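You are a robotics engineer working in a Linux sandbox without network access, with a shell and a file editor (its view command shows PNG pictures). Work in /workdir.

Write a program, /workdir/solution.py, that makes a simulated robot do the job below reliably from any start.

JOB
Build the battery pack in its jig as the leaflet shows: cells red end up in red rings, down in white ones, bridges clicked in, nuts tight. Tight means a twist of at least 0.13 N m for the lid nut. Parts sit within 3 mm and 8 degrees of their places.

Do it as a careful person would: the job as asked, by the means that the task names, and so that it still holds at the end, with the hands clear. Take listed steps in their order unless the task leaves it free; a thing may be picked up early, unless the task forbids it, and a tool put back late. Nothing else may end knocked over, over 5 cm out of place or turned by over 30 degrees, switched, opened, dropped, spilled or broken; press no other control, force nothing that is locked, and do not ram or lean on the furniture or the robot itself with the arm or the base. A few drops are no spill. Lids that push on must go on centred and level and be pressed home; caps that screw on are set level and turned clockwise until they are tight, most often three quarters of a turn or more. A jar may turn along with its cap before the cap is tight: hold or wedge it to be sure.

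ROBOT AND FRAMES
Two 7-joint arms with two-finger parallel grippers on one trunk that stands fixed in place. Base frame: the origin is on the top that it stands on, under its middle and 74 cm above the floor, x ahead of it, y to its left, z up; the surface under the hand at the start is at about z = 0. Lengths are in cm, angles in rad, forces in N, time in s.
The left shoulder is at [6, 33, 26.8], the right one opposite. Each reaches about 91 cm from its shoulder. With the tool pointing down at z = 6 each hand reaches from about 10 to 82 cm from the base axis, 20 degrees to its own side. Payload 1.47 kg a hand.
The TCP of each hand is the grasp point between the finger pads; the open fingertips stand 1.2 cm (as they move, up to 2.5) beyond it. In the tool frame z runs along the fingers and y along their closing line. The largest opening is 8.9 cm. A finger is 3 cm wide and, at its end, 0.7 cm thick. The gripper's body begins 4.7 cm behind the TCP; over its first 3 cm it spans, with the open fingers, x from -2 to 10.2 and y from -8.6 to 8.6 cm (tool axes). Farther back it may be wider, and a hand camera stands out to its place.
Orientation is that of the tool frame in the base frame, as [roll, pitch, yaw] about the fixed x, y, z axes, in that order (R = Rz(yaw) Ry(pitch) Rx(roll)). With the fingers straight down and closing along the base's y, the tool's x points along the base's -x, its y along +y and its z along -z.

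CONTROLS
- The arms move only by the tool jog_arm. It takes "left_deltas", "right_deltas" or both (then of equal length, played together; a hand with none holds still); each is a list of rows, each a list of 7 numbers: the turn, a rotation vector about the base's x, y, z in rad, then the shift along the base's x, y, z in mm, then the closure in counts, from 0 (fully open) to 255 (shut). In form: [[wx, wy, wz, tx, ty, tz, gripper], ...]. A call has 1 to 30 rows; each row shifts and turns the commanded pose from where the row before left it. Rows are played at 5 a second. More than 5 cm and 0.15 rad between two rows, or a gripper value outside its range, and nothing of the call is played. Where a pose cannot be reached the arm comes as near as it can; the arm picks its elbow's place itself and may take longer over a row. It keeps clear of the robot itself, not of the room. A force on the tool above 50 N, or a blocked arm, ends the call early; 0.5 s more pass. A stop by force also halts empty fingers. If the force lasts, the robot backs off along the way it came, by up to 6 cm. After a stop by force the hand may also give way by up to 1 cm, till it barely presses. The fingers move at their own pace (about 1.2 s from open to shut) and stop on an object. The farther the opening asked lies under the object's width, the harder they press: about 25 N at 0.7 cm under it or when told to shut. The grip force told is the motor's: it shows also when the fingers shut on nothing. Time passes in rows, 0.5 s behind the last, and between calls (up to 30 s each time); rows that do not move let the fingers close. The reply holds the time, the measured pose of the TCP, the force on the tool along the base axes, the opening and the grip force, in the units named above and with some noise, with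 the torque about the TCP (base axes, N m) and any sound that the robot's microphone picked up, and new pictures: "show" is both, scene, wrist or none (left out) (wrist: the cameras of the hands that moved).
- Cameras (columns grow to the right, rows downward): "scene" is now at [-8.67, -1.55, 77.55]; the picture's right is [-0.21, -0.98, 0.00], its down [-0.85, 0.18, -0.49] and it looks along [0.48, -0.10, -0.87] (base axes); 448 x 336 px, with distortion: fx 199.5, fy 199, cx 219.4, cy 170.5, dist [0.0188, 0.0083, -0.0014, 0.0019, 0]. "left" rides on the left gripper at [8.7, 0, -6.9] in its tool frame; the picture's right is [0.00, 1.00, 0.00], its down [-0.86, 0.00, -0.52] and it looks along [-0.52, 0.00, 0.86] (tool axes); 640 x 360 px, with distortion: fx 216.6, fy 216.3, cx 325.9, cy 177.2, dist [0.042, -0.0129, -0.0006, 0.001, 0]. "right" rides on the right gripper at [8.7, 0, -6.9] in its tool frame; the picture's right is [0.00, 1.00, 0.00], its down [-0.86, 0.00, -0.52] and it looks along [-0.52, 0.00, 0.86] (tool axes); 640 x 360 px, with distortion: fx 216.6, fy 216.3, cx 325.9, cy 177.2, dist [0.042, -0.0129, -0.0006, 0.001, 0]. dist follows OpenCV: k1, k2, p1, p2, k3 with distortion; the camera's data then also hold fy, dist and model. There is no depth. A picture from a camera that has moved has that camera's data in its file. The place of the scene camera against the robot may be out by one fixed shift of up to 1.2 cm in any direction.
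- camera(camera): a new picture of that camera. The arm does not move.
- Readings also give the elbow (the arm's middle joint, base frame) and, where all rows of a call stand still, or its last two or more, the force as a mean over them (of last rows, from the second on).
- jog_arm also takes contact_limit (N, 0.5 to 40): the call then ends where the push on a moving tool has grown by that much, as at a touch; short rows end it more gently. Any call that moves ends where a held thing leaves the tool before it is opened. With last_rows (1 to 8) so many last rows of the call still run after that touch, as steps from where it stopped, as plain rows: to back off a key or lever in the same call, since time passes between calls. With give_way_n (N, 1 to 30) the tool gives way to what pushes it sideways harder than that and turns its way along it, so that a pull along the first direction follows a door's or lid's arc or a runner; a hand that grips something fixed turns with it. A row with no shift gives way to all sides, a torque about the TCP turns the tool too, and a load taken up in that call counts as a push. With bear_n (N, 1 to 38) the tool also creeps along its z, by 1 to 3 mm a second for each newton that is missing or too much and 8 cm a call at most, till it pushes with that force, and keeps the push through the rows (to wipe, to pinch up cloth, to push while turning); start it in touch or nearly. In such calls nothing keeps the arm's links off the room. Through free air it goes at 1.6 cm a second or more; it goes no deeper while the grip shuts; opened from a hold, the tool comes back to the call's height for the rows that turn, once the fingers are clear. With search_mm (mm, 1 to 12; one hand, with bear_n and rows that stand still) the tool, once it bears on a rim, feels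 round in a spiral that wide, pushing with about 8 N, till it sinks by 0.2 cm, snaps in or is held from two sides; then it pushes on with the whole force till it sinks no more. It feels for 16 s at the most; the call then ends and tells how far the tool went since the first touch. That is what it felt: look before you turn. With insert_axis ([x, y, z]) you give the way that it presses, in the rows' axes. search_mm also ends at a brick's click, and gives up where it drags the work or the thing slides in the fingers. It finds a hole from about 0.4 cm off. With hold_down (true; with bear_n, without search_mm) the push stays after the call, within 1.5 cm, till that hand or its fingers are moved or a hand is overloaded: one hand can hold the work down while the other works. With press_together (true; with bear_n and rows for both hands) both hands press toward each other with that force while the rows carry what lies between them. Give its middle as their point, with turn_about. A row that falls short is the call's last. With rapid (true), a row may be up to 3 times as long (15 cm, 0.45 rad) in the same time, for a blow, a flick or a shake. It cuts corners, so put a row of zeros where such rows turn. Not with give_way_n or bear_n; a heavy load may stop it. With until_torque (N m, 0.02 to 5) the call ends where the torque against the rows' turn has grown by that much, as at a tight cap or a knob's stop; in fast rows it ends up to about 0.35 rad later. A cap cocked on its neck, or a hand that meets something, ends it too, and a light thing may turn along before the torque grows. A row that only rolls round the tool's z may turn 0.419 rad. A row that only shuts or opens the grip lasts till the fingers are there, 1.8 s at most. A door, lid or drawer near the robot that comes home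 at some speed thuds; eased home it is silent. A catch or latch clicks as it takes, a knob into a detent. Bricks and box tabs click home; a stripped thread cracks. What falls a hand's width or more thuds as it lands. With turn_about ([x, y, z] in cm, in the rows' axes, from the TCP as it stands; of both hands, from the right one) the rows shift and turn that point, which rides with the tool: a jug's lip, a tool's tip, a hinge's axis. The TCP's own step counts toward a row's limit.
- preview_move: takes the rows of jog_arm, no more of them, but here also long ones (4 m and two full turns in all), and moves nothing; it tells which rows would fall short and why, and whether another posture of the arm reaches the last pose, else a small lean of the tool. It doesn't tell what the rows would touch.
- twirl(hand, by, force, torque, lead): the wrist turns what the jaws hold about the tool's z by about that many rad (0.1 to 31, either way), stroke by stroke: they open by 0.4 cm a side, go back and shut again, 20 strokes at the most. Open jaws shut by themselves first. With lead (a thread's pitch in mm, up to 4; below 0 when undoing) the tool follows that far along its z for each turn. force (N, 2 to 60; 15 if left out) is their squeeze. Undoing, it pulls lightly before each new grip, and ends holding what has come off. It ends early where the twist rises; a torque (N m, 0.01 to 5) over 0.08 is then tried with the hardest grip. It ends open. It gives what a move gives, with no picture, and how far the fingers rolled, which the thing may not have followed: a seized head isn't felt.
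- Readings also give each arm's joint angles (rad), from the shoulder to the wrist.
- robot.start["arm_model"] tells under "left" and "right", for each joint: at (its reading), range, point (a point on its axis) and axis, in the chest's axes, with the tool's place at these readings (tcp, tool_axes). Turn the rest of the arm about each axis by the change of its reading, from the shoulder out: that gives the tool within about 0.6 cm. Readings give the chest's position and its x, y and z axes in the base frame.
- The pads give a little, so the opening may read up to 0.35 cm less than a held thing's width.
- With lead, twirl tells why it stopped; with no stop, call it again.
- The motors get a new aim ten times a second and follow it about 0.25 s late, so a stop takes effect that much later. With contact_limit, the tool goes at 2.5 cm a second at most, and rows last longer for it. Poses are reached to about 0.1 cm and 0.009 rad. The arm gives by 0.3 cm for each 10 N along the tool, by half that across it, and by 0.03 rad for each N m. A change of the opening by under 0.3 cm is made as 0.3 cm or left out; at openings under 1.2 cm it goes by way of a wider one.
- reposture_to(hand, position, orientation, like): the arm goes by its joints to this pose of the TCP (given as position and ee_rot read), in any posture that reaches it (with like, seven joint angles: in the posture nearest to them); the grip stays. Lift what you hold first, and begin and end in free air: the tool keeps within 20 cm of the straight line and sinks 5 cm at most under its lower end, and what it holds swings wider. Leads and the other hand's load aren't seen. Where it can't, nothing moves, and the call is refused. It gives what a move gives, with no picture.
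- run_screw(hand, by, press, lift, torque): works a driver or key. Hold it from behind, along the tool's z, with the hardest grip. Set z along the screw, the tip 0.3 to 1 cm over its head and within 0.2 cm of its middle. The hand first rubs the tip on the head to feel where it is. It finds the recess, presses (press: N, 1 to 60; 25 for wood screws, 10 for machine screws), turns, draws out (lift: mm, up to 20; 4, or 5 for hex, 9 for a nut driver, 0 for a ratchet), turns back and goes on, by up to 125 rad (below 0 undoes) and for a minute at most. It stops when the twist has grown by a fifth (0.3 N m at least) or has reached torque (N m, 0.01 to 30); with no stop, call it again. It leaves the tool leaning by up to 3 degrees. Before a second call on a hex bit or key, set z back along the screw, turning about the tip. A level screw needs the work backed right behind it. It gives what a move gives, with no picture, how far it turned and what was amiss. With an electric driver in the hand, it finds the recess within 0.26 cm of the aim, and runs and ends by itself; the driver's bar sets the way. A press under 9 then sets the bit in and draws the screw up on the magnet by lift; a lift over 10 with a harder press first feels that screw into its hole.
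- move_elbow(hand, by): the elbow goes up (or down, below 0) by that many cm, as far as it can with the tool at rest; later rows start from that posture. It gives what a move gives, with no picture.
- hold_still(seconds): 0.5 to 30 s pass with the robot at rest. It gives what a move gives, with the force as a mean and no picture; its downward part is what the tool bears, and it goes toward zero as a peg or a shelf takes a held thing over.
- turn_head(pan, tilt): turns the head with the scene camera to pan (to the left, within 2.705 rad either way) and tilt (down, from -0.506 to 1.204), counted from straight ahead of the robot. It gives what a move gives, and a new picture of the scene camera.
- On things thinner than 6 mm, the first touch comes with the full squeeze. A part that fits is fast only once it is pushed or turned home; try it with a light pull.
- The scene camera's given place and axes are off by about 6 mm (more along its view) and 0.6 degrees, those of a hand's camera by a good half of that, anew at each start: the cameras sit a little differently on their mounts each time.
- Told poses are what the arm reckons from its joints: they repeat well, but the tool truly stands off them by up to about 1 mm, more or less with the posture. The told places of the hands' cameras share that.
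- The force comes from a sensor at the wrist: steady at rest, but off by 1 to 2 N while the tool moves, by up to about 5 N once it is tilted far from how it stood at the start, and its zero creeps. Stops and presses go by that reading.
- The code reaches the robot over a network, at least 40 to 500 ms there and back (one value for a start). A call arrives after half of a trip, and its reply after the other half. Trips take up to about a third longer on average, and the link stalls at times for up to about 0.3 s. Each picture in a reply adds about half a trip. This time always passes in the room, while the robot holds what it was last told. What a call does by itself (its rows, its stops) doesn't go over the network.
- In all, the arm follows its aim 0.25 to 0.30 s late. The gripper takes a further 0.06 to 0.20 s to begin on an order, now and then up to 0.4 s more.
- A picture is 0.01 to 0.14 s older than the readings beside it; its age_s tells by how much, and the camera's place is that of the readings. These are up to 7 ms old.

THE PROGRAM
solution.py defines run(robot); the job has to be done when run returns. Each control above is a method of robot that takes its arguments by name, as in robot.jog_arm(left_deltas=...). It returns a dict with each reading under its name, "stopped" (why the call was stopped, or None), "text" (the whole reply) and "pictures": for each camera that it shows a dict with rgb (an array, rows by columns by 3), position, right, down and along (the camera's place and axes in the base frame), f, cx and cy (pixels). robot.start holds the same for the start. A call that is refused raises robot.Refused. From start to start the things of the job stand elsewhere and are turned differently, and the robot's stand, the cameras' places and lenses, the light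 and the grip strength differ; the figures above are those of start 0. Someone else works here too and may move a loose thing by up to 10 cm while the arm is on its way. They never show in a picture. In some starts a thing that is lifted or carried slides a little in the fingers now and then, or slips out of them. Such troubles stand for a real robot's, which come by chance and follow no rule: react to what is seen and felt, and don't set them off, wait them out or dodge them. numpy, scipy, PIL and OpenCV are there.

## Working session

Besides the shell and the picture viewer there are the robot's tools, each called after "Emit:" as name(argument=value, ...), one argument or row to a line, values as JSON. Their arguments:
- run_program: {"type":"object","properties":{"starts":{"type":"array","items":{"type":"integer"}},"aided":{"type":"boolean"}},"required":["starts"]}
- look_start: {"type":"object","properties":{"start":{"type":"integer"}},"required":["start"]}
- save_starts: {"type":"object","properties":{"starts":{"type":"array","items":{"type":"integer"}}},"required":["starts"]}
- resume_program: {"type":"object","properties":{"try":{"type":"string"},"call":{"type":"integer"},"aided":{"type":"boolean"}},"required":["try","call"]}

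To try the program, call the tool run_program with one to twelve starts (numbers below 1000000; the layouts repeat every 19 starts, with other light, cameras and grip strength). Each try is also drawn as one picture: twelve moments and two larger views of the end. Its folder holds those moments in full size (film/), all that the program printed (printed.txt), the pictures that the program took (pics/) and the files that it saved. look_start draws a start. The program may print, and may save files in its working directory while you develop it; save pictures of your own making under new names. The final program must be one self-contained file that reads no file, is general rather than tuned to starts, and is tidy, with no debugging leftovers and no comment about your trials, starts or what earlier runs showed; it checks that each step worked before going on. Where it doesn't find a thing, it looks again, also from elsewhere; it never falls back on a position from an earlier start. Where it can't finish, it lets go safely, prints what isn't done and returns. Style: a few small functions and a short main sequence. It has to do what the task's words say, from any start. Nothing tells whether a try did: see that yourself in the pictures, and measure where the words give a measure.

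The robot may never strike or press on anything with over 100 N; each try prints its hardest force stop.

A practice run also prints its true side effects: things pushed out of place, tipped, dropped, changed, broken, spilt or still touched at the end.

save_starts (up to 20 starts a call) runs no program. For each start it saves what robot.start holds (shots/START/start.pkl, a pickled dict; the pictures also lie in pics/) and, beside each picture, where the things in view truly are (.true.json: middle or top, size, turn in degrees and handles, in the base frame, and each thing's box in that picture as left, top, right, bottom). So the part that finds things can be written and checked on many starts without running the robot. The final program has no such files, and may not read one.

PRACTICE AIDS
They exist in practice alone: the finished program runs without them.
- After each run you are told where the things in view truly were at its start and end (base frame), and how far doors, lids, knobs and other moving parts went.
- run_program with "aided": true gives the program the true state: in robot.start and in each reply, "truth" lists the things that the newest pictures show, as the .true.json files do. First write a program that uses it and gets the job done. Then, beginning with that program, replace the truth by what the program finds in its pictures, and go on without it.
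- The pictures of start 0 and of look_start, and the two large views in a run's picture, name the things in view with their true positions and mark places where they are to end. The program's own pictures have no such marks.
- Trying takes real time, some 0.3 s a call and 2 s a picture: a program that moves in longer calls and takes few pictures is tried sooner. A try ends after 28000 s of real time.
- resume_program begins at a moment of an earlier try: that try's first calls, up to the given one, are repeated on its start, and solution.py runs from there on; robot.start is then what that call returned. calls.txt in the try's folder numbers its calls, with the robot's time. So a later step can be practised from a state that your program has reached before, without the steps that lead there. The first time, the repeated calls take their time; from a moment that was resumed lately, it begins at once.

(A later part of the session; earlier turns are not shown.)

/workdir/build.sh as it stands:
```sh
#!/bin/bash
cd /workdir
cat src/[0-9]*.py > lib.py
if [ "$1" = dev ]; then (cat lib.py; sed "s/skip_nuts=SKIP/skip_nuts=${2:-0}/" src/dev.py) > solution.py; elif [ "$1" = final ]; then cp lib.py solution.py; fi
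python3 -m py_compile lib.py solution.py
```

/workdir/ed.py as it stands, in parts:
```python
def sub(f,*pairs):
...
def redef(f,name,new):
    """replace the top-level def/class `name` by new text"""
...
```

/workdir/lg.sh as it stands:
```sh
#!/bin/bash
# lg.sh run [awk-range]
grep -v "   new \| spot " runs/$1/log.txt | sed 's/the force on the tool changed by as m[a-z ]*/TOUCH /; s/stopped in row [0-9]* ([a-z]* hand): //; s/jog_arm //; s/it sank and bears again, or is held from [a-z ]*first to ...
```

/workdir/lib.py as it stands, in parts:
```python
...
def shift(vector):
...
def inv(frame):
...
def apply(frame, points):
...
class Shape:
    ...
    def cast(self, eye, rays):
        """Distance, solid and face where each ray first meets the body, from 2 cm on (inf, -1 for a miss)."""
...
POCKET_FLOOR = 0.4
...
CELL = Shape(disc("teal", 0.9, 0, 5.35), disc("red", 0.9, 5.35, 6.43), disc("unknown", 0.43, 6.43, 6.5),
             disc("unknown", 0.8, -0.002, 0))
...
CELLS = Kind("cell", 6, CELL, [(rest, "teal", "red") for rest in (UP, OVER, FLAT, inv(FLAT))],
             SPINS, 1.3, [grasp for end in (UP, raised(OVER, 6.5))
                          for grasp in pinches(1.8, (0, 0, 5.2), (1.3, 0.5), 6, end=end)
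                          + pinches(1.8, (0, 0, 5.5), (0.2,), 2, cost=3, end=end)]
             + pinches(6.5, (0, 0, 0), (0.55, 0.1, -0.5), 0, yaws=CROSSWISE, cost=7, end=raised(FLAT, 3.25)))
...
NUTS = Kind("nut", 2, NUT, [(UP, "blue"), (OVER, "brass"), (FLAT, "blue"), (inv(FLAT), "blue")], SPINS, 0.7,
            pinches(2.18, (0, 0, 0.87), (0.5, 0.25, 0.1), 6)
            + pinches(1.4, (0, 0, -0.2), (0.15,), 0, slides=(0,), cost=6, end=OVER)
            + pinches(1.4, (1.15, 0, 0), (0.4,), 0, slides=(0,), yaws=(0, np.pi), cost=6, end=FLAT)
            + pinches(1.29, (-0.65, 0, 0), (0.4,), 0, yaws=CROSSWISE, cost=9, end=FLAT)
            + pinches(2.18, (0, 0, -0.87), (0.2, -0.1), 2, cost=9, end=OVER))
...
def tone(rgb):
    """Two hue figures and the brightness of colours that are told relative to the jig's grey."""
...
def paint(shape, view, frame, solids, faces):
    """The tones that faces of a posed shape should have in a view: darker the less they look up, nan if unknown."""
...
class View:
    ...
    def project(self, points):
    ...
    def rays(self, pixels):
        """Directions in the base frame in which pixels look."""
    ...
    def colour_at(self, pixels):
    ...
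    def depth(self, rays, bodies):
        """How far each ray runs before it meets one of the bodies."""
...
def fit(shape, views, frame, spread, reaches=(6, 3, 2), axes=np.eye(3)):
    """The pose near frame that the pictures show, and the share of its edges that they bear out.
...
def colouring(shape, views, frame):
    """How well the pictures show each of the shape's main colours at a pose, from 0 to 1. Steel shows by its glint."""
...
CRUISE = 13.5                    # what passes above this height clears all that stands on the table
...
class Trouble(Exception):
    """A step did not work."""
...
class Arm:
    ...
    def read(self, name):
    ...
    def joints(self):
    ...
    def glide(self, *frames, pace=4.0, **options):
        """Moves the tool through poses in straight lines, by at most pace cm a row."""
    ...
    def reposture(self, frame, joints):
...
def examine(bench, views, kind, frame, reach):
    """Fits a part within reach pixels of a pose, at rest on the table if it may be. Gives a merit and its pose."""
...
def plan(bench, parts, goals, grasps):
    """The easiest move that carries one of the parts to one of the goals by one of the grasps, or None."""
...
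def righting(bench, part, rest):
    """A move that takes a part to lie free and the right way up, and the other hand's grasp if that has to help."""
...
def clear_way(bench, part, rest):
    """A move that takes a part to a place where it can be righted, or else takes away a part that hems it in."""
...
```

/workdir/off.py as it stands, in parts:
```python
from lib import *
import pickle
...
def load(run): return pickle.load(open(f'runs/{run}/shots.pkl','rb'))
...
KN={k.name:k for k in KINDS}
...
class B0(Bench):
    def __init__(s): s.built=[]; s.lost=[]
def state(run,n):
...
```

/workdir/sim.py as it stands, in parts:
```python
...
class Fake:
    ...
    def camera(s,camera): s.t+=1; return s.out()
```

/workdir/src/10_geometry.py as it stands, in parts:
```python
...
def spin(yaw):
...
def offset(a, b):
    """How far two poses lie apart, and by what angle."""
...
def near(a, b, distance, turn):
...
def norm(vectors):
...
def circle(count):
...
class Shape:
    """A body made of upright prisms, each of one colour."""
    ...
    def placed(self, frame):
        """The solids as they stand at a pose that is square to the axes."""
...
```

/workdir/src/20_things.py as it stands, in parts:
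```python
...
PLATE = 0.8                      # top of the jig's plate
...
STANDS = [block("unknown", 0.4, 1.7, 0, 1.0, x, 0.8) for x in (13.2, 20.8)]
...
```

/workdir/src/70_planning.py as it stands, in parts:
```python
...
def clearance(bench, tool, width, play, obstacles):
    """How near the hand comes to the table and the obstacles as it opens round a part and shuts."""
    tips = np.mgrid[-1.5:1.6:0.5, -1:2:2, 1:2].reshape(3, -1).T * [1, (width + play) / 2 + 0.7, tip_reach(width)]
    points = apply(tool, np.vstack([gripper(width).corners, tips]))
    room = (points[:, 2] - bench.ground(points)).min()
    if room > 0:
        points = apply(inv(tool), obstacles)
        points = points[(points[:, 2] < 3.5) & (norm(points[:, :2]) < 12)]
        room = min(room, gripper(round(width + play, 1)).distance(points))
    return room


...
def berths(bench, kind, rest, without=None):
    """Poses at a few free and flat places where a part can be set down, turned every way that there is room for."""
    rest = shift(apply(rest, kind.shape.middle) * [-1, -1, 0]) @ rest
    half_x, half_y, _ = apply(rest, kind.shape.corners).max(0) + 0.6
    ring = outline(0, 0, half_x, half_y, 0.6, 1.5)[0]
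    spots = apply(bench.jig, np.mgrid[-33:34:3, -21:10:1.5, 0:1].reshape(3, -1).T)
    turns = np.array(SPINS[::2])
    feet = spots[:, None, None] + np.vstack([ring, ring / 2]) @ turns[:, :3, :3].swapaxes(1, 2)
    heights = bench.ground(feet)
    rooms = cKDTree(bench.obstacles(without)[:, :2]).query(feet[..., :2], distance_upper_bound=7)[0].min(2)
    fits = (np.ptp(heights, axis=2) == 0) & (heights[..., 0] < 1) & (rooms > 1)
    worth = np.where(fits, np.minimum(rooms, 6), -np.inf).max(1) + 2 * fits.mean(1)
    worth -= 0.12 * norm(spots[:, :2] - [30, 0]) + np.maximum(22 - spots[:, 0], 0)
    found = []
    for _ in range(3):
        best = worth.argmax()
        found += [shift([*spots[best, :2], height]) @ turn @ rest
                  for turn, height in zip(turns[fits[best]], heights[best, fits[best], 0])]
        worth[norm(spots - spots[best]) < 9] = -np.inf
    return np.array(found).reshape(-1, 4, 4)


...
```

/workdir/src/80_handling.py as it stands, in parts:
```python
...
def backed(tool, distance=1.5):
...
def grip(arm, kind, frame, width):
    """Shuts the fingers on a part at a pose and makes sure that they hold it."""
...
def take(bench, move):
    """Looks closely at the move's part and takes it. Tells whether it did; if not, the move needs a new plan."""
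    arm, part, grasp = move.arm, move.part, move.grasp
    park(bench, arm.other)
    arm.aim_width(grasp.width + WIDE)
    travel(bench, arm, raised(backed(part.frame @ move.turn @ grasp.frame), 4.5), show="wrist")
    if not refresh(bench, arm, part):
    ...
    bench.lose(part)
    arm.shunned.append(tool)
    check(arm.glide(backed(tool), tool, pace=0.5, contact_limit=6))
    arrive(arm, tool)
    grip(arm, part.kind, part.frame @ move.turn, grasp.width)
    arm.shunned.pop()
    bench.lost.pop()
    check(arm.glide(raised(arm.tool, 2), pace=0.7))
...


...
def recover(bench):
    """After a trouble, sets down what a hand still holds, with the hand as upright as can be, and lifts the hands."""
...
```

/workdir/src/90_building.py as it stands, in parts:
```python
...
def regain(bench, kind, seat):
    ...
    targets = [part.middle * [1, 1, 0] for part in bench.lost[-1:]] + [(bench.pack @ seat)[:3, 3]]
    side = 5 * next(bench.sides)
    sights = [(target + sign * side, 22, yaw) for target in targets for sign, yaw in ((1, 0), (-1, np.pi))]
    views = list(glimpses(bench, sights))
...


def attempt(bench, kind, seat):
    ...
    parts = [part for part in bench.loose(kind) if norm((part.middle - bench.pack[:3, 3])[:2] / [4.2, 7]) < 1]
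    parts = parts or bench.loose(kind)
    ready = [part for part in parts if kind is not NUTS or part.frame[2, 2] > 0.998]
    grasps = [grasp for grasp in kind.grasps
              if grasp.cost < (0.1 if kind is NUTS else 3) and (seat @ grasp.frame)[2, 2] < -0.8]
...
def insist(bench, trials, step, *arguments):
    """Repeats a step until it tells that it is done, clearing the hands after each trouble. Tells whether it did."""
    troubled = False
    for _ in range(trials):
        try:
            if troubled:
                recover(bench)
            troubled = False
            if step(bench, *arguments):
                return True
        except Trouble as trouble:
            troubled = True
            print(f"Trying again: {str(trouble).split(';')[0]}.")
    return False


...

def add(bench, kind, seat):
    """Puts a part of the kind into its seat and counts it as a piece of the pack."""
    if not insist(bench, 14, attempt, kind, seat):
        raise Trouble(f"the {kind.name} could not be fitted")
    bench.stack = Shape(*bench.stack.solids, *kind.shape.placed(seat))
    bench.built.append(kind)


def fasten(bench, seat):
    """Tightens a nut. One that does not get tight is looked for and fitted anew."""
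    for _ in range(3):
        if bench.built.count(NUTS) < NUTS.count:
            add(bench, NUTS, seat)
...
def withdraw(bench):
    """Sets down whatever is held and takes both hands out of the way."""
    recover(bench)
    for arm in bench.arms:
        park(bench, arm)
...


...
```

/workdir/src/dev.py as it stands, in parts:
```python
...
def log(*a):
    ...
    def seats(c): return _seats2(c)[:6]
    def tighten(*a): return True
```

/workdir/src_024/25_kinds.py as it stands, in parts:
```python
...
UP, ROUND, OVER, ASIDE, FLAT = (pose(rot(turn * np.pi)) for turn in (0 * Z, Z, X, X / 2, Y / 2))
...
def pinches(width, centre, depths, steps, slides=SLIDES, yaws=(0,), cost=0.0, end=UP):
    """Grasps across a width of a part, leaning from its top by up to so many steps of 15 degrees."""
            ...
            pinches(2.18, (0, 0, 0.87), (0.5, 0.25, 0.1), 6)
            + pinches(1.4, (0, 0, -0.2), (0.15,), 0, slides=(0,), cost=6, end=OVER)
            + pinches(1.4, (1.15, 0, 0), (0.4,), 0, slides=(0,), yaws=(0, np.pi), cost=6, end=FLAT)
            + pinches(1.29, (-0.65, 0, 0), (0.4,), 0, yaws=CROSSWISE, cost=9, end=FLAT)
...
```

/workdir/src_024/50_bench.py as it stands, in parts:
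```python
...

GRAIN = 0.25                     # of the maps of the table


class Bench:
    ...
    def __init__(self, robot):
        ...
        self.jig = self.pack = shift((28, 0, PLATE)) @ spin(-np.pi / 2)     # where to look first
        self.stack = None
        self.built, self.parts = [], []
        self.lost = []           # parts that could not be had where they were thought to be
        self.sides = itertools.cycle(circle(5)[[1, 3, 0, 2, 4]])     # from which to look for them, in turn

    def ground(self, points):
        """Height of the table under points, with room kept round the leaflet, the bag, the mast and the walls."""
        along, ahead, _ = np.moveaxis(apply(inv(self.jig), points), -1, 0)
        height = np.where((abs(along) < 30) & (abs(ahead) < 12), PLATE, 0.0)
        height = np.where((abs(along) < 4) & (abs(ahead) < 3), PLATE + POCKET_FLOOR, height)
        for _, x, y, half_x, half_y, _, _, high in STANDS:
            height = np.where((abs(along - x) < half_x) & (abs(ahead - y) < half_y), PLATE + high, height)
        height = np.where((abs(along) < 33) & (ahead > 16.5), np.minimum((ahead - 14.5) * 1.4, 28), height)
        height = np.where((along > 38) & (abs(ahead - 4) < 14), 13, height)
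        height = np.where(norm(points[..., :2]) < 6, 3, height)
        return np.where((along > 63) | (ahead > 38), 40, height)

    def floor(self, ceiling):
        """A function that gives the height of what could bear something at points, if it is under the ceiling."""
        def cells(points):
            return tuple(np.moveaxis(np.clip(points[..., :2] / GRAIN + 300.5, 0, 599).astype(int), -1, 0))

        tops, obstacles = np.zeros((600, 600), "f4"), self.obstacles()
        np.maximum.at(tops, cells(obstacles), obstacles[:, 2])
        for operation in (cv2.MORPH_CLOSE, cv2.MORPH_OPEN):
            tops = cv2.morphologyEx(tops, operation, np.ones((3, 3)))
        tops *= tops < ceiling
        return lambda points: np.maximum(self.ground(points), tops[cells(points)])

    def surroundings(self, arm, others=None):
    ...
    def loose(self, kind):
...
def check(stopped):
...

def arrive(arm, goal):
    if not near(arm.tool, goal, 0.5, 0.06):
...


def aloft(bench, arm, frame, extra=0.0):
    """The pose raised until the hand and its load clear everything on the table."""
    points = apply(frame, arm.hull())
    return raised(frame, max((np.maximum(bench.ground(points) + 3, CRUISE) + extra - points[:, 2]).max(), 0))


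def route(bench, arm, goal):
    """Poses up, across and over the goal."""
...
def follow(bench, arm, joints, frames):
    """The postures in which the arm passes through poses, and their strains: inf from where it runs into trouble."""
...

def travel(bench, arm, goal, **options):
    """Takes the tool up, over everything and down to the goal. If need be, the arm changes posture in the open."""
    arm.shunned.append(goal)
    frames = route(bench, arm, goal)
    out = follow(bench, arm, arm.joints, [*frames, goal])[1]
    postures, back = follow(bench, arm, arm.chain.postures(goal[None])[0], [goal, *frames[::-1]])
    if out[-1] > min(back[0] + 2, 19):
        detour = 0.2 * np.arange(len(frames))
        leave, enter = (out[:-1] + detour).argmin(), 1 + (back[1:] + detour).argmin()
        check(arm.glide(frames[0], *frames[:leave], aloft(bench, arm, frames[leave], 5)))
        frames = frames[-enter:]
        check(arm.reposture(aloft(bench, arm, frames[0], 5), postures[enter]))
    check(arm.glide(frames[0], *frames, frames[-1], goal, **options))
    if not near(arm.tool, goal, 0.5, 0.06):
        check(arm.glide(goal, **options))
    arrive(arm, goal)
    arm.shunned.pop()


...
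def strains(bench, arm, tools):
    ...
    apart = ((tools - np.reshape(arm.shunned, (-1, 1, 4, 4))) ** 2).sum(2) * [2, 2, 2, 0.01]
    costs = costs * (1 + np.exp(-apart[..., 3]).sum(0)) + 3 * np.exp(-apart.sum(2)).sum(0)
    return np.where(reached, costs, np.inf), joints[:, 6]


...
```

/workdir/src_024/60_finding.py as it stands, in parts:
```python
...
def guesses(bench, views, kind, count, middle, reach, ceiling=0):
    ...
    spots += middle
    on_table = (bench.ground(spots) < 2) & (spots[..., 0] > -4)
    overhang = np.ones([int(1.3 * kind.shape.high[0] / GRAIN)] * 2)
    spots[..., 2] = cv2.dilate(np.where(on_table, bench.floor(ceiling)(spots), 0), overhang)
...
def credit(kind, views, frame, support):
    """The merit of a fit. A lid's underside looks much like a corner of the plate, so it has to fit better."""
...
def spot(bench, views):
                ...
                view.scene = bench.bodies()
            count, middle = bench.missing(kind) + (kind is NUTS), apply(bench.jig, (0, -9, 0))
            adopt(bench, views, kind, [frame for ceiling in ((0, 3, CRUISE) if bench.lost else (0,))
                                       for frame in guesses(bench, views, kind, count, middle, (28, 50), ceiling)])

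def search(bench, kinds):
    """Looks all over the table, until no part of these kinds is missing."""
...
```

```bash
cd /workdir; for n in 206 207 208 180 181; do awk -v n="#$n" '$1==n{p=1;print;next} /^#/{p=0} p' runs/025_start1106/replies.txt | grep -v "force\|moment\|chest\|head\|picture\|gripper" | cut -c1-400; done; python3 t54.py 025_start2007 29,-8,4 9 103 105 106 108
```

```text
#206 right jog_arm {'right_deltas': 26, 'show': 'wrist'} clock: 673.4
left_position: [26.4, 64.78, 40.07]
left_ee_rot: [-3.134, 0.005, 2.211]
left_joint angles: [-0.934, -0.302, -0.054, 1.85, -0.014, 1.602, 1.225]
left_elbow: [3.59, 30.21, 56.3]
right_position: [23.02, 12.1, 9.68]
right_ee_rot: [3.136, 0.262, 2.773]
right_joint angles: [0.913, 0.265, 0.407, 2.138, -0.496, 0.846, -1.117]
right_elbow: [11.9, -22.0, 53.81]
right joints allow a turn about the tool's z of: [4.363, -2.269]
#207 right jog_arm {'right_deltas': 9, 'show': 'wrist'} clock: 685.6
left_position: [26.39, 64.79, 40.07]
left_ee_rot: [-3.134, 0.005, 2.211]
left_joint angles: [-0.932, -0.302, -0.054, 1.85, -0.014, 1.602, 1.225]
left_elbow: [3.59, 30.21, 56.3]
right_position: [22.22, 12.45, 16.14]
right_ee_rot: [-3.136, 0.464, 2.768]
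right_joint angles: [0.991, 0.216, 0.454, 2.021, -0.606, 1.134, -1.005]
right_elbow: [10.0, -22.6, 54.41]
right hand out of reach, approached as far as the arm can: row 7 (row 7: the arm would meet the other arm; short by 3.0 cm and 0.0 rad)
right joints allow a turn about the tool's z of: [4.014, -1.047]
#208 right jog_arm {'right_deltas': 3, 'show': 'wrist'} clock: 686.5
left_position: [26.4, 64.79, 40.07]
left_ee_rot: [-3.134, 0.005, 2.211]
left_joint angles: [-0.932, -0.302, -0.054, 1.85, -0.014, 1.602, 1.225]
left_elbow: [3.59, 30.21, 56.3]
right_position: [22.23, 12.45, 16.16]
right_ee_rot: [-3.136, 0.464, 2.768]
right_joint angles: [0.991, 0.216, 0.454, 2.021, -0.606, 1.134, -1.005]
right_elbow: [10.0, -22.6, 54.41]
right hand out of reach, approached as far as the arm can: row 1 (row 1: the arm would meet the other arm; short by 3.2 cm and 0.017 rad)
right joints allow a turn about the tool's z of: [4.014, -1.047]
#180 left jog_arm {'left_deltas': 16, 'show': 'wrist'} clock: 568.9
left_position: [14.63, -5.17, 17.49]
left_ee_rot: [-2.499, -0.026, -0.773]
left_joint angles: [0.546, 0.354, 1.166, 2.021, -0.665, 1.597, 1.215]
left_elbow: [13.81, 22.61, 53.61]
left hand out of reach, approached as far as the arm can: row 11 (row 11: the arm would meet the other arm; short by 0.9 cm and 0.052 rad)
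right_position: [42.59, -42.35, 40.13]
right_ee_rot: [-3.135, 0.014, 0.415]
right_joint angles: [-0.237, -0.295, -0.009, 1.843, -0.005, 1.609, -0.661]
right_elbow: [2.59, -32.19, 56.4]
left joints allow a turn about the tool's z of: [1.222, -1.92]
#181 left jog_arm {'left_deltas': 4, 'show': 'wrist'} clock: 569.8
left_position: [14.6, -5.2, 17.21]
left_ee_rot: [-2.497, -0.024, -0.782]
left_joint angles: [0.55, 0.358, 1.162, 2.028, -0.67, 1.59, 1.213]
left_elbow: [13.89, 22.49, 53.51]
left hand out of reach, approached as far as the arm can: row 1 (row 1: the arm would meet the other arm; short by 2.4 cm and 0.017 rad)
right_position: [42.6, -42.34, 40.13]
right_ee_rot: [-3.135, 0.014, 0.415]
right_joint angles: [-0.237, -0.295, -0.009, 1.843, -0.005, 1.609, -0.661]
right_elbow: [2.59, -32.19, 56.4]
left joints allow a turn about the tool's z of: [0.175, -1.92]Traceback (most recent call last):
  File "/workdir/t54.py", line 6, in <module>
    st,b,v=state(run,int(n))
           ~~~~~^^^^^^^^^^^^
  File "/workdir/off.py", line 77, in state
    st=pickle.load(open(f'runs/{run}/v{n}.pkl','rb')); pic=dict(st['pic'],rgb=cv2.imdecode(st['pic']['rgb'],1))
                   ~~~~^^^^^^^^^^^^^^^^^^^^^^^^^^^^^
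FileNotFoundError: [Errno 2] No such file or directory: 'runs/025_start2007/v103.pkl'
```

```bash
cd /workdir; ls runs/025_start2007 | grep "^v10" | tr '\n' ' '; python3 t54.py 025_start2007 29,-8,4 9 $(ls runs/025_start2007 | grep "^v10[2-8]" | sed 's/v//; s/.pkl//' | sort -n | tail -4)
```

```text
v102.pkl v104.pkl v106.pkl v108.pkl v109.pkl 
```

View /workdir/v/a.png

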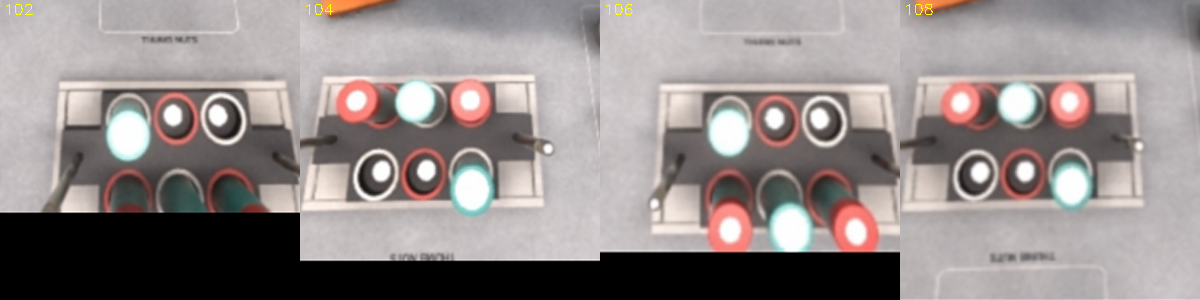

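```bash
cd /workdir; export OMP_NUM_THREADS=1; cat > t61.py <<'E'
from off import *
import lib
run='025_start2007'
S=[state(run,n) for n in (102,104,106,108)]; st,b,_=S[-1]; V=[s[2] for s in S]
for rest in CELLS.rests[:2]:
  seat=shift([-2.6,1.75,POCKET_FLOOR])@rest; place=b.pack@seat
  for vs in ([V[0]],[V[1]],[V[2]],[V[3]],V[2:],V):
    f,s=fit(CELL,vs,place,(0.15,0.15,0.15,0.02,0.02,0.03),(5,3,2)); print(round(s,2),round(colouring(CELL,vs,f),2),(f-place)[:3,3])
  print('examine',examine(b,V,CELLS,place,6)[0])
for v in V:
    f=place; corners=v.project(apply(f,list(itertools.product(*zip(CELL.low,CELL.high))))); low,high=corners.min(0)-2,corners.max(0)+2
    grid=np.mgrid[low[0]:high[0]:1.,low[1]:high[1]:1.].T; rays,rgb=v.rays(grid.reshape(-1,2)),v.colour_at(grid).reshape(-1,3)
    d,so,fa=CELL.cast(apply(inv(f),v.camera[:3,3]),rays@f[:3,:3]); ex=paint(CELL,v,f,so,fa); oth=v.depth(rays,v.hand+v.scene)
    for k in range(4):
        for cap in (0,1):
            m=(so==k)&((fa>=16)==cap)&(oth>d-0.25)
            if m.any(): print(k,cap,m.sum(),np.median(tone(rgb[m]),0),np.median(ex[m],0))
    print()
E
python3 t61.py
```

```text
0.18 0.02 [ 0.008  0.01  -0.003]
0.24 0.01 [-0.018  0.106  0.001]
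0.15 0.02 [ 0.01   0.009 -0.003]
0.1 0.01 [-0.009  0.029  0.   ]
0.13 0.02 [ 0.004  0.032 -0.003]
0.19 0.02 [ 0.005  0.11  -0.002]
examine 0.003879690461532449
0.52 0.19 [ 0.082 -0.035 -0.005]
0.7 0.64 [0.049 0.061 0.004]
0.45 0.14 [ 0.047  0.083 -0.003]
0.7 0.44 [-0.07   0.006  0.001]
0.52 0.32 [ 0.066  0.084 -0.001]
0.56 0.38 [0.073 0.071 0.002]
examine 0.21723298526077495
0 0 114 [-0.151 -0.041 -0.157] [-0.626 -0.04  -0.762]
0 1 130 [-0.195 -0.029  0.167] [-0.626 -0.04  -0.212]
1 0 1 [-0.03  -0.035 -0.223] [ 0.818 -0.034 -0.799]
3 1 510 [-0.037 -0.006  0.402] [nan nan nan]

0 0 125 [-0.082 -0.038 -0.44 ] [-0.626 -0.04  -0.762]
0 1 136 [-0.388 -0.036 -0.017] [-0.626 -0.04  -0.212]
1 0 2 [ 0.029 -0.033 -0.414] [ 0.818 -0.034 -0.799]
3 1 515 [-0.04  -0.007  0.38 ] [nan nan nan]

0 0 52 [-0.152 -0.045 -0.142] [-0.626 -0.04  -0.762]
0 1 73 [-0.145 -0.025  0.201] [-0.626 -0.04  -0.212]
3 1 278 [-0.037 -0.007  0.385] [nan nan nan]

0 0 60 [-0.093 -0.04  -0.437] [-0.626 -0.04  -0.762]
0 1 77 [-0.288 -0.039  0.013] [-0.626 -0.04  -0.212]
3 1 280 [-0.055 -0.009  0.434] [nan nan nan]
```

```bash
cd /workdir; export OMP_NUM_THREADS=1; grep -v "^.*calibrate" runs/025_start3009/log.txt | sed 's/the force on the tool changed by as m[a-z ]*/TOUCH /; s/  */ /g' | cut -c1-170 | grep -A32 "CHAOS drop nut" | tail -42 | uniq -c -f2; ./lg.sh 025_start1100 | grep -A30 "tighten" | tail -12; cat t58.py
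```

```text
      1 1115.8 #349 plan right cost 0.3 g0.0 w2.18 lean 0,0 yaw -30,-30 from [33.53 10.64 11.44]
      1 1125.4 #354 borne 0.16
      1 1127.0 #355 grip 2.12
      1 1131.9 #358 borne -2.39
      1 1134.7 #360 borne 0.12
      1 1136.8 #362 borne 2.41
      1 1142.3 #365 plan right cost 2.5 g0.0 w2.18 lean 0,0 yaw -180,-180 from [47.07 2.68 0.64]
      1 1153.0 #367 refresh True [0.14 0.01] [0.91, 0.45, 0.87, 0.87] nut [47.13 2.81 0.64] t0 y0.8 err [-0.07 0.01 -0.06] t0 y179.0
      1 1160.4 #371 grip 2.2
      1 1163.9 #373 CHAOS drop nut [40.17 2.05 14.48]
      1 1165.1 #374 right jog_arm {} None heard: thud [33.56 0.21 16.43] F [-0.2 0.7 -0.2] w 2.8
      1 1166.8 #375 travel TROUBLE the held thing left the tool
      1 1166.8 #375 line_up TROUBLE the held thing left the tool
      1 1166.8 #375 attempt TROUBLE the held thing left the tool
      1 1166.8 #375 recover
      1 1170.1 #377 regain
      1 1196.1 #383 SEATED False 0.1 0.02 nut [33.53 0.22 11.44] t0 y-89.8 err [ 0.03 -10.48 -0.36] t0 y172.0
      1 1196.1 #383 spot 4 missing ['nut']
      1 1196.1 #383 search
      1 1203.9 #384 spot 1 missing []
      1 1203.9 #384 new nut [-0.31 41.14 1.07] t90 y67.3
      2 1203.9 #384 plan None
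      1 1203.9 #384 plan_handover None
      2 1203.9 #384 plan None
      1 1203.9 #384 attempt TROUBLE there is no way to take the nut
      1 1203.9 #384 recover
      1 1214.4 #385 regain
      1 1218.8 #387 right reposture_to {} None [ 49.07 -30.51 38.64] F [-0.1 0.6 -0.2] w 8.88
      1 1241.0 #392 left reposture_to {} None [-7.35 45.88 21.2 ] F [0.7 0. 0.3] w 8.84
      1 1258.3 #397 left reposture_to {} None [26.45 4.96 24.55] F [ 0.6 -0.3 0. ] w 8.84
      1 1260.0 #398 SEATED False 0.06 0.0 nut [33.53 0.22 11.44] t0 y-89.8 err [ 0.03 -10.48 -0.36] t0 y172.0
      1 1260.0 #398 spot 4 missing []
      1 1260.0 #398 new nut [38.02 4.45 1.45] t180 y-0.1
      1 1260.0 #398 search
      2 1260.0 #398 plan None
      1 1260.0 #398 plan_handover None
      2 1260.0 #398 plan None
      1 1260.0 #398 attempt TROUBLE there is no way to take the nut
1120.6 #352 tighten
1120.6 #352 plan left cost 1.1 g0.0 w2.18 lean 0,0 yaw -75,-75 from [ 33.7 -14.63 11.44]
1197.1 #358 left twirl {} the twist at the wrist rose to the torque asked for fingers rolled: 12.444 [ 33.61 -14.61 13.77] F [-0.3 0. -0.1] w 3.36
1200.3 #360 tighten
1200.3 #360 plan left cost 1.1 g0.0 w2.18 lean 0,0 yaw -75,-75 from [33.63 -4.1 11.44]
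1284.5 #365 left twirl {} the twist at the wrist rose to the torque asked for fingers rolled: 16.86 [33.62 -4.19 13.54] F [-0.2 0.1 -0.5] w 3.23
1287.9 #367 tighten
1287.9 #367 plan left cost 1.1 g0.0 w2.18 lean 0,0 yaw -105,-105 from [ 33.66 -14.55 11.44]
1306.7 #371 left twirl {} the twist at the wrist rose to the torque asked for fingers rolled: 0.017 [ 33.66 -14.51 13.83] F [-0.2 0.4 -0.2] w 3.36
1309.7 #373 recover
1320.4 #377 left reposture_to {} None [26.39 64.82 40.06] F [ 0.1 0.1 -0.4] w 3.88
"""random drops: share that can be cleared"""
from t23 import *
def case(i):
    rng=np.random.default_rng(i); b=bench_of(rng.integers(19)); S=seats(['red','white']*3)[:]; k=rng.choice([1,3,5,5,6,6,7,9,10,10,11,11,12,13])
    for kind,seat in S[:k]:
        b.parts.remove(b.loose(kind)[0]); b.stack=Shape(*b.stack.solids,*kind.shape.placed(seat))
    kind=S[k][0]; p=b.loose(kind)[0]; src=p.middle; b.parts.remove(p); ob=b.obstacles()
    for _ in range(200):
        u=rng.random()**1.5; xy=src[:2]*(1-u)+b.pack[:2,3]*u+rng.normal(size=2)*3
        rest=kind.rests[2+rng.integers(2)] if kind is CELLS else kind.rests[rng.integers(len(kind.rests))]
        f=shift([*xy,b.ground(np.r_[xy,0])+(1.4 if rng.random()<.3 else 0)])@spin(rng.random()*6.3)@rest
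        f=settled(b,kind,f)
        if kind.shape.distance(apply(inv(f),ob))>-0.15 and apply(f,kind.shape.middle)[2]<4.5 and all(s.distance(apply(inv(o),apply(f,kind.shape.middles[:1])))>.1 for s,o in b.bodies()): break
    p=Part(kind,f); b.parts.append(p)
    try: m,r=clear_way(b,p); res='ok' if m.part is p else 'neighbour'
    except Trouble: res='NONE'
    return i,kind.name,res,apply(inv(b.pack),p.middle).round(1).tolist(),round(np.degrees(angle(f[:3,2],Z))),round(np.degrees(heading((inv(b.pack)@f)[:3,2 if kind is CELLS else 0]))),p.middle[:2].round().tolist()
if __name__=='__main__':
    from multiprocessing import Pool
    R=Pool(2).map(case,[int(a) for a in sys.argv[1:]] or range(280),1)
    print(collections.Counter((r[1],r[2]) for r in R))
    for r in sorted(R,key=lambda r:r[1]):
        if r[2]=='NONE': print(*r)
```

```bash
cd /workdir; for r in runs/02[1-5]_start*; do s=$(grep "twirl" $r/log.txt | sed 's/.*rolled: \([0-9.]*\).*/\1/' | cut -c1-4 | tr '\n' ' '); z=$(python3 - <<E
import pickle,glob
fs=sorted(glob.glob('$r/v*.pkl'),key=lambda f:int(f.split('/v')[-1][:-4]))
if fs:
    t=pickle.load(open(fs[-1],'rb'))['truth'] or []
    print([x['centre'][2] for x in t if x['name']=='lid nut'])
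E
); [ -n "$s" ] && echo $r $s $z; done
```

```text
runs/021_start1039 13.9 [11.6, 1.9]
runs/021_start1040 13.9 13.9 11.4 6.28 1.1 0.0 [11.5, 11.5]
runs/021_start115 13.9 13.9 10.7 5.00 0.01 [11.5, 11.5]
runs/021_start118 13.9 13.9 10.3 6.24 0.01 [11.5, 11.5]
runs/021_start122 13.9 13.9 10.6 8.97 0.01 [11.5, 11.5]
runs/021_start124 13.9 13.9 10.8 6.84 0.01 [11.5, 11.5]
runs/021_start125 13.9 13.9 11.1 8.93 0.01 [11.5, 11.5]
runs/021_start131 13.9 13.9 10.6 8.77 0.01 [11.5, 11.5]
runs/021_start132 13.9 13.9 10.0 7.94 0.0 [11.5]
runs/022_start133 13.9 13.9 10.9 8.25 0.01 [11.5, 11.5]
runs/022_start135 13.9 13.9 10.0 5.98 0.01 [11.5, 11.5]
runs/022_start136 13.9 13.9 10.2 6.30 0.01 [11.5, 11.5]
runs/022_start142 13.9 13.9 10.2 7.88 0.01 [11.5, 11.5]
runs/022_start148 13.9 13.9 10.4 8.88 0.01 [11.5, 11.5]
runs/022_start149 13.9 13.9 10.3 6.24 0.01 [11.5, 11.5]
runs/022_start150 13.9 13.9 10.7 8.41 0.01 [11.5, 11.5]
runs/023_start1069 13.9 13.9 11.1 7.38 0.36 [11.5, 11.5]
runs/023_start1070 13.9 13.9 11.0 7.85 0.01 [11.5, 11.5]
runs/023_start1072 13.9 13.9 10.6 5.84 0.01 [11.5, 11.5]
runs/023_start1076 13.9 13.9 11.2 6.68 0.0 [11.5, 11.5]
runs/023_start153 13.9 13.9 10.5 5.56 0.01 [11.5, 11.5]
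runs/023_start156 13.9 13.9 11.2 5.98 0.01 [11.5, 11.5]
runs/023_start159 13.9 13.9 10.8 5.04 0.0 [11.5, 11.5]
runs/023_start162 13.9 13.9 10.7 7.90 0.01 [11.5, 11.5]
runs/023_start170 13.9 13.9 10.4 7.55 0.01 [11.5, 11.5]
runs/024_start3002 13.9 13.9 10.6 7.66 0.36 [11.5, 11.5]
runs/024_start3004 13.9 13.9 10.4 5.79 0.01 [11.5, 11.5]
runs/024_start3007 13.9 13.9 10.8 7.13 0.01 [11.5, 11.5]
runs/024_start3009 13.9 12.9 6.63 0.0 0.0 [11.4, 1.5]
runs/024_start3016 13.9 13.9 11.2 7.48 0.01 [11.5, 11.5]
runs/025_start1100 13.9 12.4 16.8 0.01 [11.4, 11.6]
runs/025_start1109 13.9 12.3 16.5 3.17 0.01 [11.4, 11.5]
```

```bash
cd /workdir; export OMP_NUM_THREADS=1; cat > /tmp/e.py <<'E'
from ed import *
import re
s=open('src/50_bench.py').read()
a=s.index('    def ground(self'); b=s.index('    def floor(self')
s=s[:a]+'''    def ground(self, points):
        """Height of the table and the jig under points."""
        along, ahead, _ = np.moveaxis(apply(inv(self.jig), points), -1, 0)
        height = np.where((abs(along) < 30) & (abs(ahead) < 12), PLATE, 0.0)
        height = np.where((abs(along) < 4) & (abs(ahead) < 3), PLATE + POCKET_FLOOR, height)
        for _, x, y, half_x, half_y, _, _, high in STANDS:
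            height = np.where((abs(along - x) < half_x) & (abs(ahead - y) < half_y), PLATE + high, height)
        return height

    def barrier(self, points):
        """Height that a hand must stay above at points, with room kept round the leaflet, cloth, mast and walls."""
        along, ahead, _ = np.moveaxis(apply(inv(self.jig), points), -1, 0)
        leaflet = np.minimum((ahead - self.leaflet + 2) * 1.4, 28)
        height = np.where((abs(along) < 33) & (ahead > self.leaflet), leaflet, self.ground(points))
        height = np.where((along > 38) & (abs(ahead - 4) < 14), 13, height)
        height = np.where(norm(points[..., :2]) < 6, 3, height)
        return np.where((along > 63) | (ahead > 38), 40, height)

    def admit(self, parts):
        """Lets the hands come as near to the leaflet as these parts lie."""
        corners = np.vstack([apply(inv(self.jig) @ part.frame, part.kind.shape.corners) for part in parts])
        self.leaflet = max(LEAFLET, corners[:, 1].max() + 0.5)

'''+s[b:]
open('src/50_bench.py','w').write(s)
sub('50_bench.py','''GRAIN = 0.25                     # of the maps of the table
''','''GRAIN = 0.25                     # of the maps of the table
LEAFLET = 16.5                   # how near behind the pack the leaflet's foot may stand
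''','''        self.stack = None
''','''        self.stack, self.leaflet, self.troubled = None, LEAFLET, False
''','np.maximum(bench.ground(points) + 3, CRUISE)','np.maximum(bench.barrier(points) + 3, CRUISE)',
'''def arrive(arm, goal):''','''@contextlib.contextmanager
def venturing(arm, goal):
    """Keeps later plans away from a tool pose if there is trouble on the way to it, other than a slip."""
    try:
        yield
    except Trouble as trouble:
        if "left the tool" not in str(trouble):
            arm.shunned.append(goal)
        raise


def arrive(arm, goal):''',
'''    costs = costs * (1 + np.exp(-apart[..., 3]).sum(0)) + 3 * np.exp(-apart.sum(2)).sum(0)
    return np.where(reached, costs, np.inf), joints[:, 6]''','''    blame = np.exp(-apart.sum(2)).sum(0)
    costs = costs * (1 + np.exp(-apart[..., 3]).sum(0)) + 3 * blame
    return np.where(reached & (blame < 1.3), costs, np.inf), joints[:, 6]''')
redef('50_bench.py','travel','''def travel(bench, arm, goal, **options):
    """Takes the tool up, over everything and down to the goal. If need be, the arm changes posture in the open."""
    with venturing(arm, goal):
        frames = route(bench, arm, goal)
        out = follow(bench, arm, arm.joints, [*frames, goal])[1]
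        postures, back = follow(bench, arm, arm.chain.postures(goal[None])[0], [goal, *frames[::-1]])
        if out[-1] > min(back[0] + 2, 19):
            detour = 0.2 * np.arange(len(frames))
            leave, enter = (out[:-1] + detour).argmin(), 1 + (back[1:] + detour).argmin()
            check(arm.glide(frames[0], *frames[:leave], aloft(bench, arm, frames[leave], 5)))
            frames = frames[-enter:]
            check(arm.reposture(aloft(bench, arm, frames[0], 5), postures[enter]))
        check(arm.glide(frames[0], *frames, frames[-1], goal, **options))
        if not near(arm.tool, goal, 0.5, 0.06):
            check(arm.glide(goal, **options))
        arrive(arm, goal)
''')
sub('60_finding.py','''    on_table = (bench.ground(spots) < 2) & (spots[..., 0] > -4)
''','''    on_table = (bench.barrier(spots) < 2 + ceiling / 2) & (spots[..., 0] > -4)
''','apply(bench.jig, (0, -9, 0))','apply(bench.jig, (0, -8, 0))','(28, 50)','(29, 50)')
sub('70_planning.py','(points[:, 2] - bench.ground(points)).min()','(points[:, 2] - bench.barrier(points)).min()','heights = bench.ground(feet)','heights = bench.barrier(feet)')
sub('80_handling.py','''    arm.shunned.append(tool)
    check(arm.glide(backed(tool), tool, pace=0.5, contact_limit=6))
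    arrive(arm, tool)
    grip(arm, part.kind, part.frame @ move.turn, grasp.width)
    arm.shunned.pop()
''','''    with venturing(arm, tool):
        check(arm.glide(backed(tool), tool, pace=0.5, contact_limit=6))
        arrive(arm, tool)
        grip(arm, part.kind, part.frame @ move.turn, grasp.width)
''')
sub('90_building.py','''    parts = parts or bench.loose(kind)
''','''    parts = parts or bench.loose(kind)
    bench.admit(parts)
''','''    troubled = False
    for _ in range(trials):
        try:
            if troubled:
                recover(bench)
            troubled = False
''','''    for _ in range(trials):
        try:
            if bench.troubled:
                recover(bench)
            bench.troubled = False
''','            troubled = True\n','            bench.troubled = True\n',
'''    """Sets down whatever is held and takes both hands out of the way."""
    recover(bench)
''','''    """Takes both hands out of the way."""
''')
redef('90_building.py','add','''def add(bench, kind, seat):
    """Puts a part of the kind into its seat. While that keeps failing, all such parts are looked for anew."""
    for _ in range(3):
        if insist(bench, 8, attempt, kind, seat):
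            bench.stack = Shape(*bench.stack.solids, *kind.shape.placed(seat))
            bench.built.append(kind)
            return
        bench.parts = [part for part in bench.parts if part.kind is not kind]
        for arm in bench.arms:
            arm.shunned.clear()
    raise Trouble(f"the {kind.name} could not be fitted")
''')
sub('25_kinds.py','''            + pinches(1.4, (0, 0, -0.2), (0.15,), 0, slides=(0,), cost=6, end=OVER)
''','''            + pinches(1.4, (0, 0, -0.2), (0.15,), 0, cost=6, end=OVER)
            + pinches(1.4, (0, 0, -0.2), (0.02,), 1, cost=8, end=OVER)
''')
sub('dev.py','    def tighten(*a): return True','    def fasten(*a): return True')
E
PYTHONPATH=. python3 /tmp/e.py; ./build.sh; grep -n "ground(" src/[0-9]*.py
sed -i 's/class B0(Bench):\n//; s/def __init__(s): s.built=\[\]; s.lost=\[\]/def __init__(s): s.built=[]; s.lost=[]; s.leaflet=LEAFLET/' off.py
cat > t62.py <<'E'
from off import *
import re,glob,os
def job(f):
    run=f.split('/')[1]; L=open(f).read().splitlines(); out=[]; reg=None
    for l in L:
        if l.endswith(' regain'): reg=int(l.split('#')[1].split()[0])
        m=re.search(r'#(\d+) SEATED (\w+) (\S+) (\S+) ([a-z ]+) \[([^\]]*)\] t(\d+) y(\S+)(?: err \[([^\]]*)\] t(\d+))?',l)
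        if m and reg is not None:
            n=int(m[1]); kind=KN[m[5]]; mid=np.array(m[6].split(),float); calls=[c for c in range(reg+1,n+1) if os.path.exists(f'runs/{run}/v{c}.pkl')]; reg=None
            if not calls or not m[9]: continue
            R=spin(np.radians(float(m[8])))@(OVER if m[7]=='180' else UP); fr=shift(mid-apply(R,kind.shape.middle))@R
            V=[state(run,c)[2] for c in calls]; r=[]
            for vs in [[v] for v in V[-2:]]+[V[-2:]]:
                g,s=fit(kind.shape,vs,fr,(0.15,0.15,0.15,0.02,0.02,0.03),(5,3,2)); r.append(credit(kind,vs,g,s)*(offset(g,fr)[0]<.5))
            out.append((kind.name,bool(norm(np.array(m[9].split(),float))<0.6 and abs(int(m[10])-int(m[7]))<20),np.round(r,2).tolist(),run,n))
        if len(out)>7: break
    return out
from multiprocessing import Pool
R=sum(Pool(2).map(job,sorted(glob.glob('runs/02[2-5]_*/log.txt')),1),[])
for k in KN:
    E=[r for r in R if r[0]==k and not r[1]]; print(k,'empty',len(E),sorted([(max(r[2]),r[2],r[3],r[4]) for r in E])[-3:]); print('    full',[r[2] for r in R if r[0]==k and r[1]])
E
python3 t62.py
```

```text
src/50_bench.py:22:    def ground(self, points):
src/50_bench.py:35:        height = np.where((abs(along) < 33) & (ahead > self.leaflet), leaflet, self.ground(points))
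src/50_bench.py:55:        return lambda points: np.maximum(self.ground(points), tops[cells(points)])
upper holder empty 22 [(0.13, [0.13, 0.11, 0.12], '024_start3002', 106), (0.19, [0.19, 0.14, 0.13], '025_start1103', 218), (0.2, [0.2, 0.15, 0.13], '025_start1103', 138)]
    full [[0.88, 0.85, 0.85]]
lid empty 31 [(0.01, [0.01, 0.01, 0.01], '022_start1050', 318), (0.01, [0.01, 0.01, 0.01], '022_start1058', 247), (0.01, [0.01, 0.01, 0.01], '022_start149', 194)]
    full []
board empty 12 [(0.0, [0.0, 0.0, 0.0], '025_start1109', 274), (0.0, [0.0, 0.0, 0.0], '025_start3009', 285), (0.01, [0.01, 0.0, 0.0], '024_start3016', 226)]
    full []
cell empty 97 [(0.09, [0.09, 0.02, 0.06], '024_start2009', 81), (0.12, [0.12, 0.01, 0.01], '022_start1046', 55), (0.4, [0.01, 0.4, 0.12], '024_start2012', 58)]
    full [[0.23, 0.17, 0.2], [0.21, 0.23, 0.21], [0.23, 0.19, 0.22], [0.23, 0.17, 0.2], [0.25, 0.19, 0.22], [0.23, 0.16, 0.17], [0.23, 0.19, 0.21], [0.23, 0.16, 0.19], [0.0, 0.65, 0.0], [0.09, 0.06, 0.07], [0.44, 0.58, 0.5], [0.06, 0.22, 0.13], [0.38, 0.24, 0.32], [0.46, 0.56, 0.5], [0.13, 0.25, 0.26], [0.09, 0.08, 0.08], [0.45, 0.52, 0.48], [0.31, 0.22, 0.26], [0.06, 0.31, 0.17], [0.48, 0.53, 0.51], [0.29, 0.36, 0.36]]
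bridge empty 34 [(0.0, [0.0, 0.0, 0.0], '025_start3009', 172), (0.0, [0.0, 0.0, 0.0], '025_start3009', 186), (0.0, [0.0, 0.0, 0.0], '025_start3009', 229)]
    full [[0.96, 0.98, 0.97], [0.87, 0.95, 0.92], [0.95, 0.95, 0.92], [0.62, 0.73, 0.61], [0.68, 0.71, 0.69], [0.93, 0.9, 0.87]]
nut empty 15 [(0.0, [0.0, 0.0, 0.0], '025_start1100', 310), (0.0, [0.0, 0.0, 0.0], '025_start1100', 329), (0.0, [0.0, 0.0, 0.0], '025_start2013', 240)]
    full [[0.86, 0.83, 0.81], [0.81, 0.79, 0.76], [0.89, 0.93, 0.89], [0.89, 0.88, 0.76], [0.81, 0.85, 0.81]]
```

```bash
cd /workdir; export OMP_NUM_THREADS=1; cat > /tmp/e.py <<'E'
from ed import *
sub('90_building.py','    side = 5 * next(bench.sides)\n','    side = next(bench.sides)\n')
sub('50_bench.py','''itertools.cycle(circle(5)[[1, 3, 0, 2, 4]])     # from which to look for them, in turn''','''itertools.cycle(circle(5)[[1, 3, 0, 2, 4]] * [5, 9, 0])     # from which to look for them''')
E
PYTHONPATH=. python3 /tmp/e.py; ./build.sh
python3 - <<'E'
s=open('/workdir/t58.py').read()
s=s.replace("""    try: m,r=clear_way(b,p); res='ok' if m.part is p else 'neighbour'
""","""    seat=S[k][1]; rest=kind.rests[int(seat[2,2]<0)]; b.admit([p])
    grasps=[g for g in kind.grasps if g.cost<(0.1 if kind is NUTS else 3) and (seat@g.frame)[2,2]<-0.8]
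    try:
        if plan(b,[p][:kind is not NUTS or f[2,2]>.998],b.pack@seat@kind.turns,grasps): res='direct'
        elif righting(b,p,rest)[0]: res='right'
        else: res='clear' if clear_way(b,p,rest).part is p else 'neighbour'
""").replace("range(280)","range(200)")
open('/workdir/t58.py','w').write(s)
E
time timeout 570 python3 t58.py
```

```text
multiprocessing.pool.RemoteTraceback: 
"""
Traceback (most recent call last):
  File "/workdir/t58.py", line 22, in case
    return i,kind.name,res,apply(inv(b.pack),p.middle).round(1).tolist(),round(np.degrees(angle(f[:3,2],Z))),round(np.degrees(heading((inv(b.pack)@f)[:3,2 if kind is CELLS else 0]))),p.middle[:2].round().tolist()
                                                                                                                              ^^^^^^^
NameError: name 'heading' is not defined. Did you mean: 'leaning'?
"""

The above exception was the direct cause of the following exception:

Traceback (most recent call last):
  File "/workdir/t58.py", line 25, in <module>
    R=Pool(2).map(case,[int(a) for a in sys.argv[1:]] or range(200),1)
NameError: name 'heading' is not defined

real	8m2.947s
user	14m47.265s
sys	0m3.101s
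```

```bash
cd /workdir; export OMP_NUM_THREADS=1; sed -i 's/^from lib import \*$/from lib import *\ndef heading(v): return float(np.arctan2(v[1], v[0]))/' t23.py; head -5 t23.py | cut -c1-120; python3 - <<'E'
s=open('/workdir/t58.py').read()
s=s.replace("    return i,kind.name,res,","    r=i,kind.name,res,").replace("if __name__","    print(*r,flush=True); return r\nif __name__")
open('/workdir/t58.py','w').write(s)
E
(timeout 900 python3 t58.py > t58.out 2>&1 &); sleep 20; cat t58.out
```

```text
"""offline planning test on the true layouts"""
from sim import *
import sys,time
KIND={'pack cell':CELLS,'upper cell hol':UPPERS,'contact bridge':BRIDGES,'protection boa':BOARDS,'pack lid':LIDS,'lid nu
def bench_of(n):
```

```bash
cd /workdir; export OMP_NUM_THREADS=1; pkill -f t58.py; sed -i 's/^from sim import \*$/from sim import *\ndef heading(v): return float(np.arctan2(v[1], v[0]))/' t23.py; (timeout 900 python3 t58.py > t58.out 2>&1 &); sleep 520; tail -22 t58.out
```

```text
    result = (True, func(*args, **kwds))
                    ~~~~^^^^^^^^^^^^^^^
    return list(map(*args))
  File "/workdir/t58.py", line 18, in case
    if plan(b,[p][:kind is not NUTS or f[2,2]>.998],b.pack@seat@kind.turns,grasps): res='direct'
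              ~~~^^^^^^^^^^^^^^^^^^^^^^^^^^^^^^^^^^
TypeError: slice indices must be integers or None or have an __index__ method
"""

The above exception was the direct cause of the following exception:

Traceback (most recent call last):
  File "/workdir/t58.py", line 26, in <module>
    R=Pool(2).map(case,[int(a) for a in sys.argv[1:]] or range(200),1)
TypeError: slice indices must be integers or None or have an __index__ method
```

```bash
cd /workdir; export OMP_NUM_THREADS=1; grep "^[0-9]" t58.out | sed 's/upper holder/upper/' | awk '{print $2,$3}' | sort | uniq -c; grep NONE t58.out; sed -i 's/\[p\]\[:kind is not NUTS or f\[2,2\]>.998\]/[p][:int(kind is not NUTS or f[2,2]>.998)]/' t58.py; cp t58.out t58a.out; ids=$(python3 -c "
d={int(l.split()[0]) for l in open('t58.out') if l[0].isdigit()}
print(*[i for i in range(200) if i not in d])"); timeout 400 python3 t58.py $ids | tail -12
```

```text
     11 board direct
     21 board right
      1 bridge NONE
      2 bridge direct
      1 bridge neighbour
     24 bridge right
      1 cell NONE
     13 cell clear
      2 cell direct
      1 cell neighbour
     32 cell right
     19 lid direct
      1 lid neighbour
     15 lid right
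      7 upper direct
     14 upper right
6 bridge NONE [12.7, -13.4, 0.1] 97 -24 [15.0, -27.0]
188 cell NONE [-10.0, 0.7, 0.9] 90 156 [29.0, -4.0]
179 nut right [0.9, 6.8, 0.6] 180 18 [40.0, -0.0]
191 nut right [3.5, 5.2, 0.6] 0 -165 [34.0, -13.0]
183 nut clear [-4.2, 4.4, 0.6] 180 40 [38.0, 5.0]
194 nut right [-1.9, 8.6, 0.6] 180 130 [42.0, -8.0]
196 nut right [6.9, 8.5, 1.1] 90 118 [37.0, -1.0]
197 nut clear [6.2, 4.1, 1.1] 90 85 [38.0, -16.0]
Counter({('nut', 'right'): 24, ('nut', 'NONE'): 5, ('nut', 'direct'): 4, ('nut', 'clear'): 2})
41 nut NONE [9.5, 1.2, 1.1] 90 41 [30.0, -19.0]
66 nut NONE [-5.0, 5.7, 1.1] 90 140 [39.0, -5.0]
117 nut NONE [-12.6, 1.7, 1.1] 90 -18 [30.0, 3.0]
118 nut NONE [0.2, 3.8, 2.0] 90 20 [37.0, 5.0]
133 nut NONE [5.1, 4.6, 1.1] 79 15 [33.0, -10.0]
```

```bash
cd /workdir; export OMP_NUM_THREADS=1; python3 t50.py 2 9 17 16 | cut -c1-220; ./build.sh final; rm -rf src_026; cp -r src src_026; awk 'length>120' solution.py; wc solution.py
```

```text
2 real 19s robot 331s calr:Rw0t14 calr:Rw1t10 call:Rw1t17 call:Rw1t10 [HAND cell 10.3] taker [] 0 ceTr:Rw1t17 liPr:Rw1t10
9 real 21s robot 371s calr:Rw1t14 calr:Rw1t10 call:Rw0t17 call:Rw0t10 ceTr:Rw0t20 upTr:Rw0t10 [RELAY bridge 9.2] brTr:Rw2t10 brPr:Rw2t10 boTl:Rw1t20 [RELAY nut 10.8]
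17 real 19s robot 308s calr:Rw1t14 call:Rw1t17 call:Rw1t10 [HAND bridge 14.1] taker [] 0 brTr:Rw0t17 [RELAY nut 3.5]
16 real 20s robot 327s call:w1t18 call:Rw0t10 brTl:Rw2t20 [HAND bridge 9.4] brTl:Rw2t11 taker [] 0 brTr:Rw0t16
 1874 11738 92551 solution.py
```

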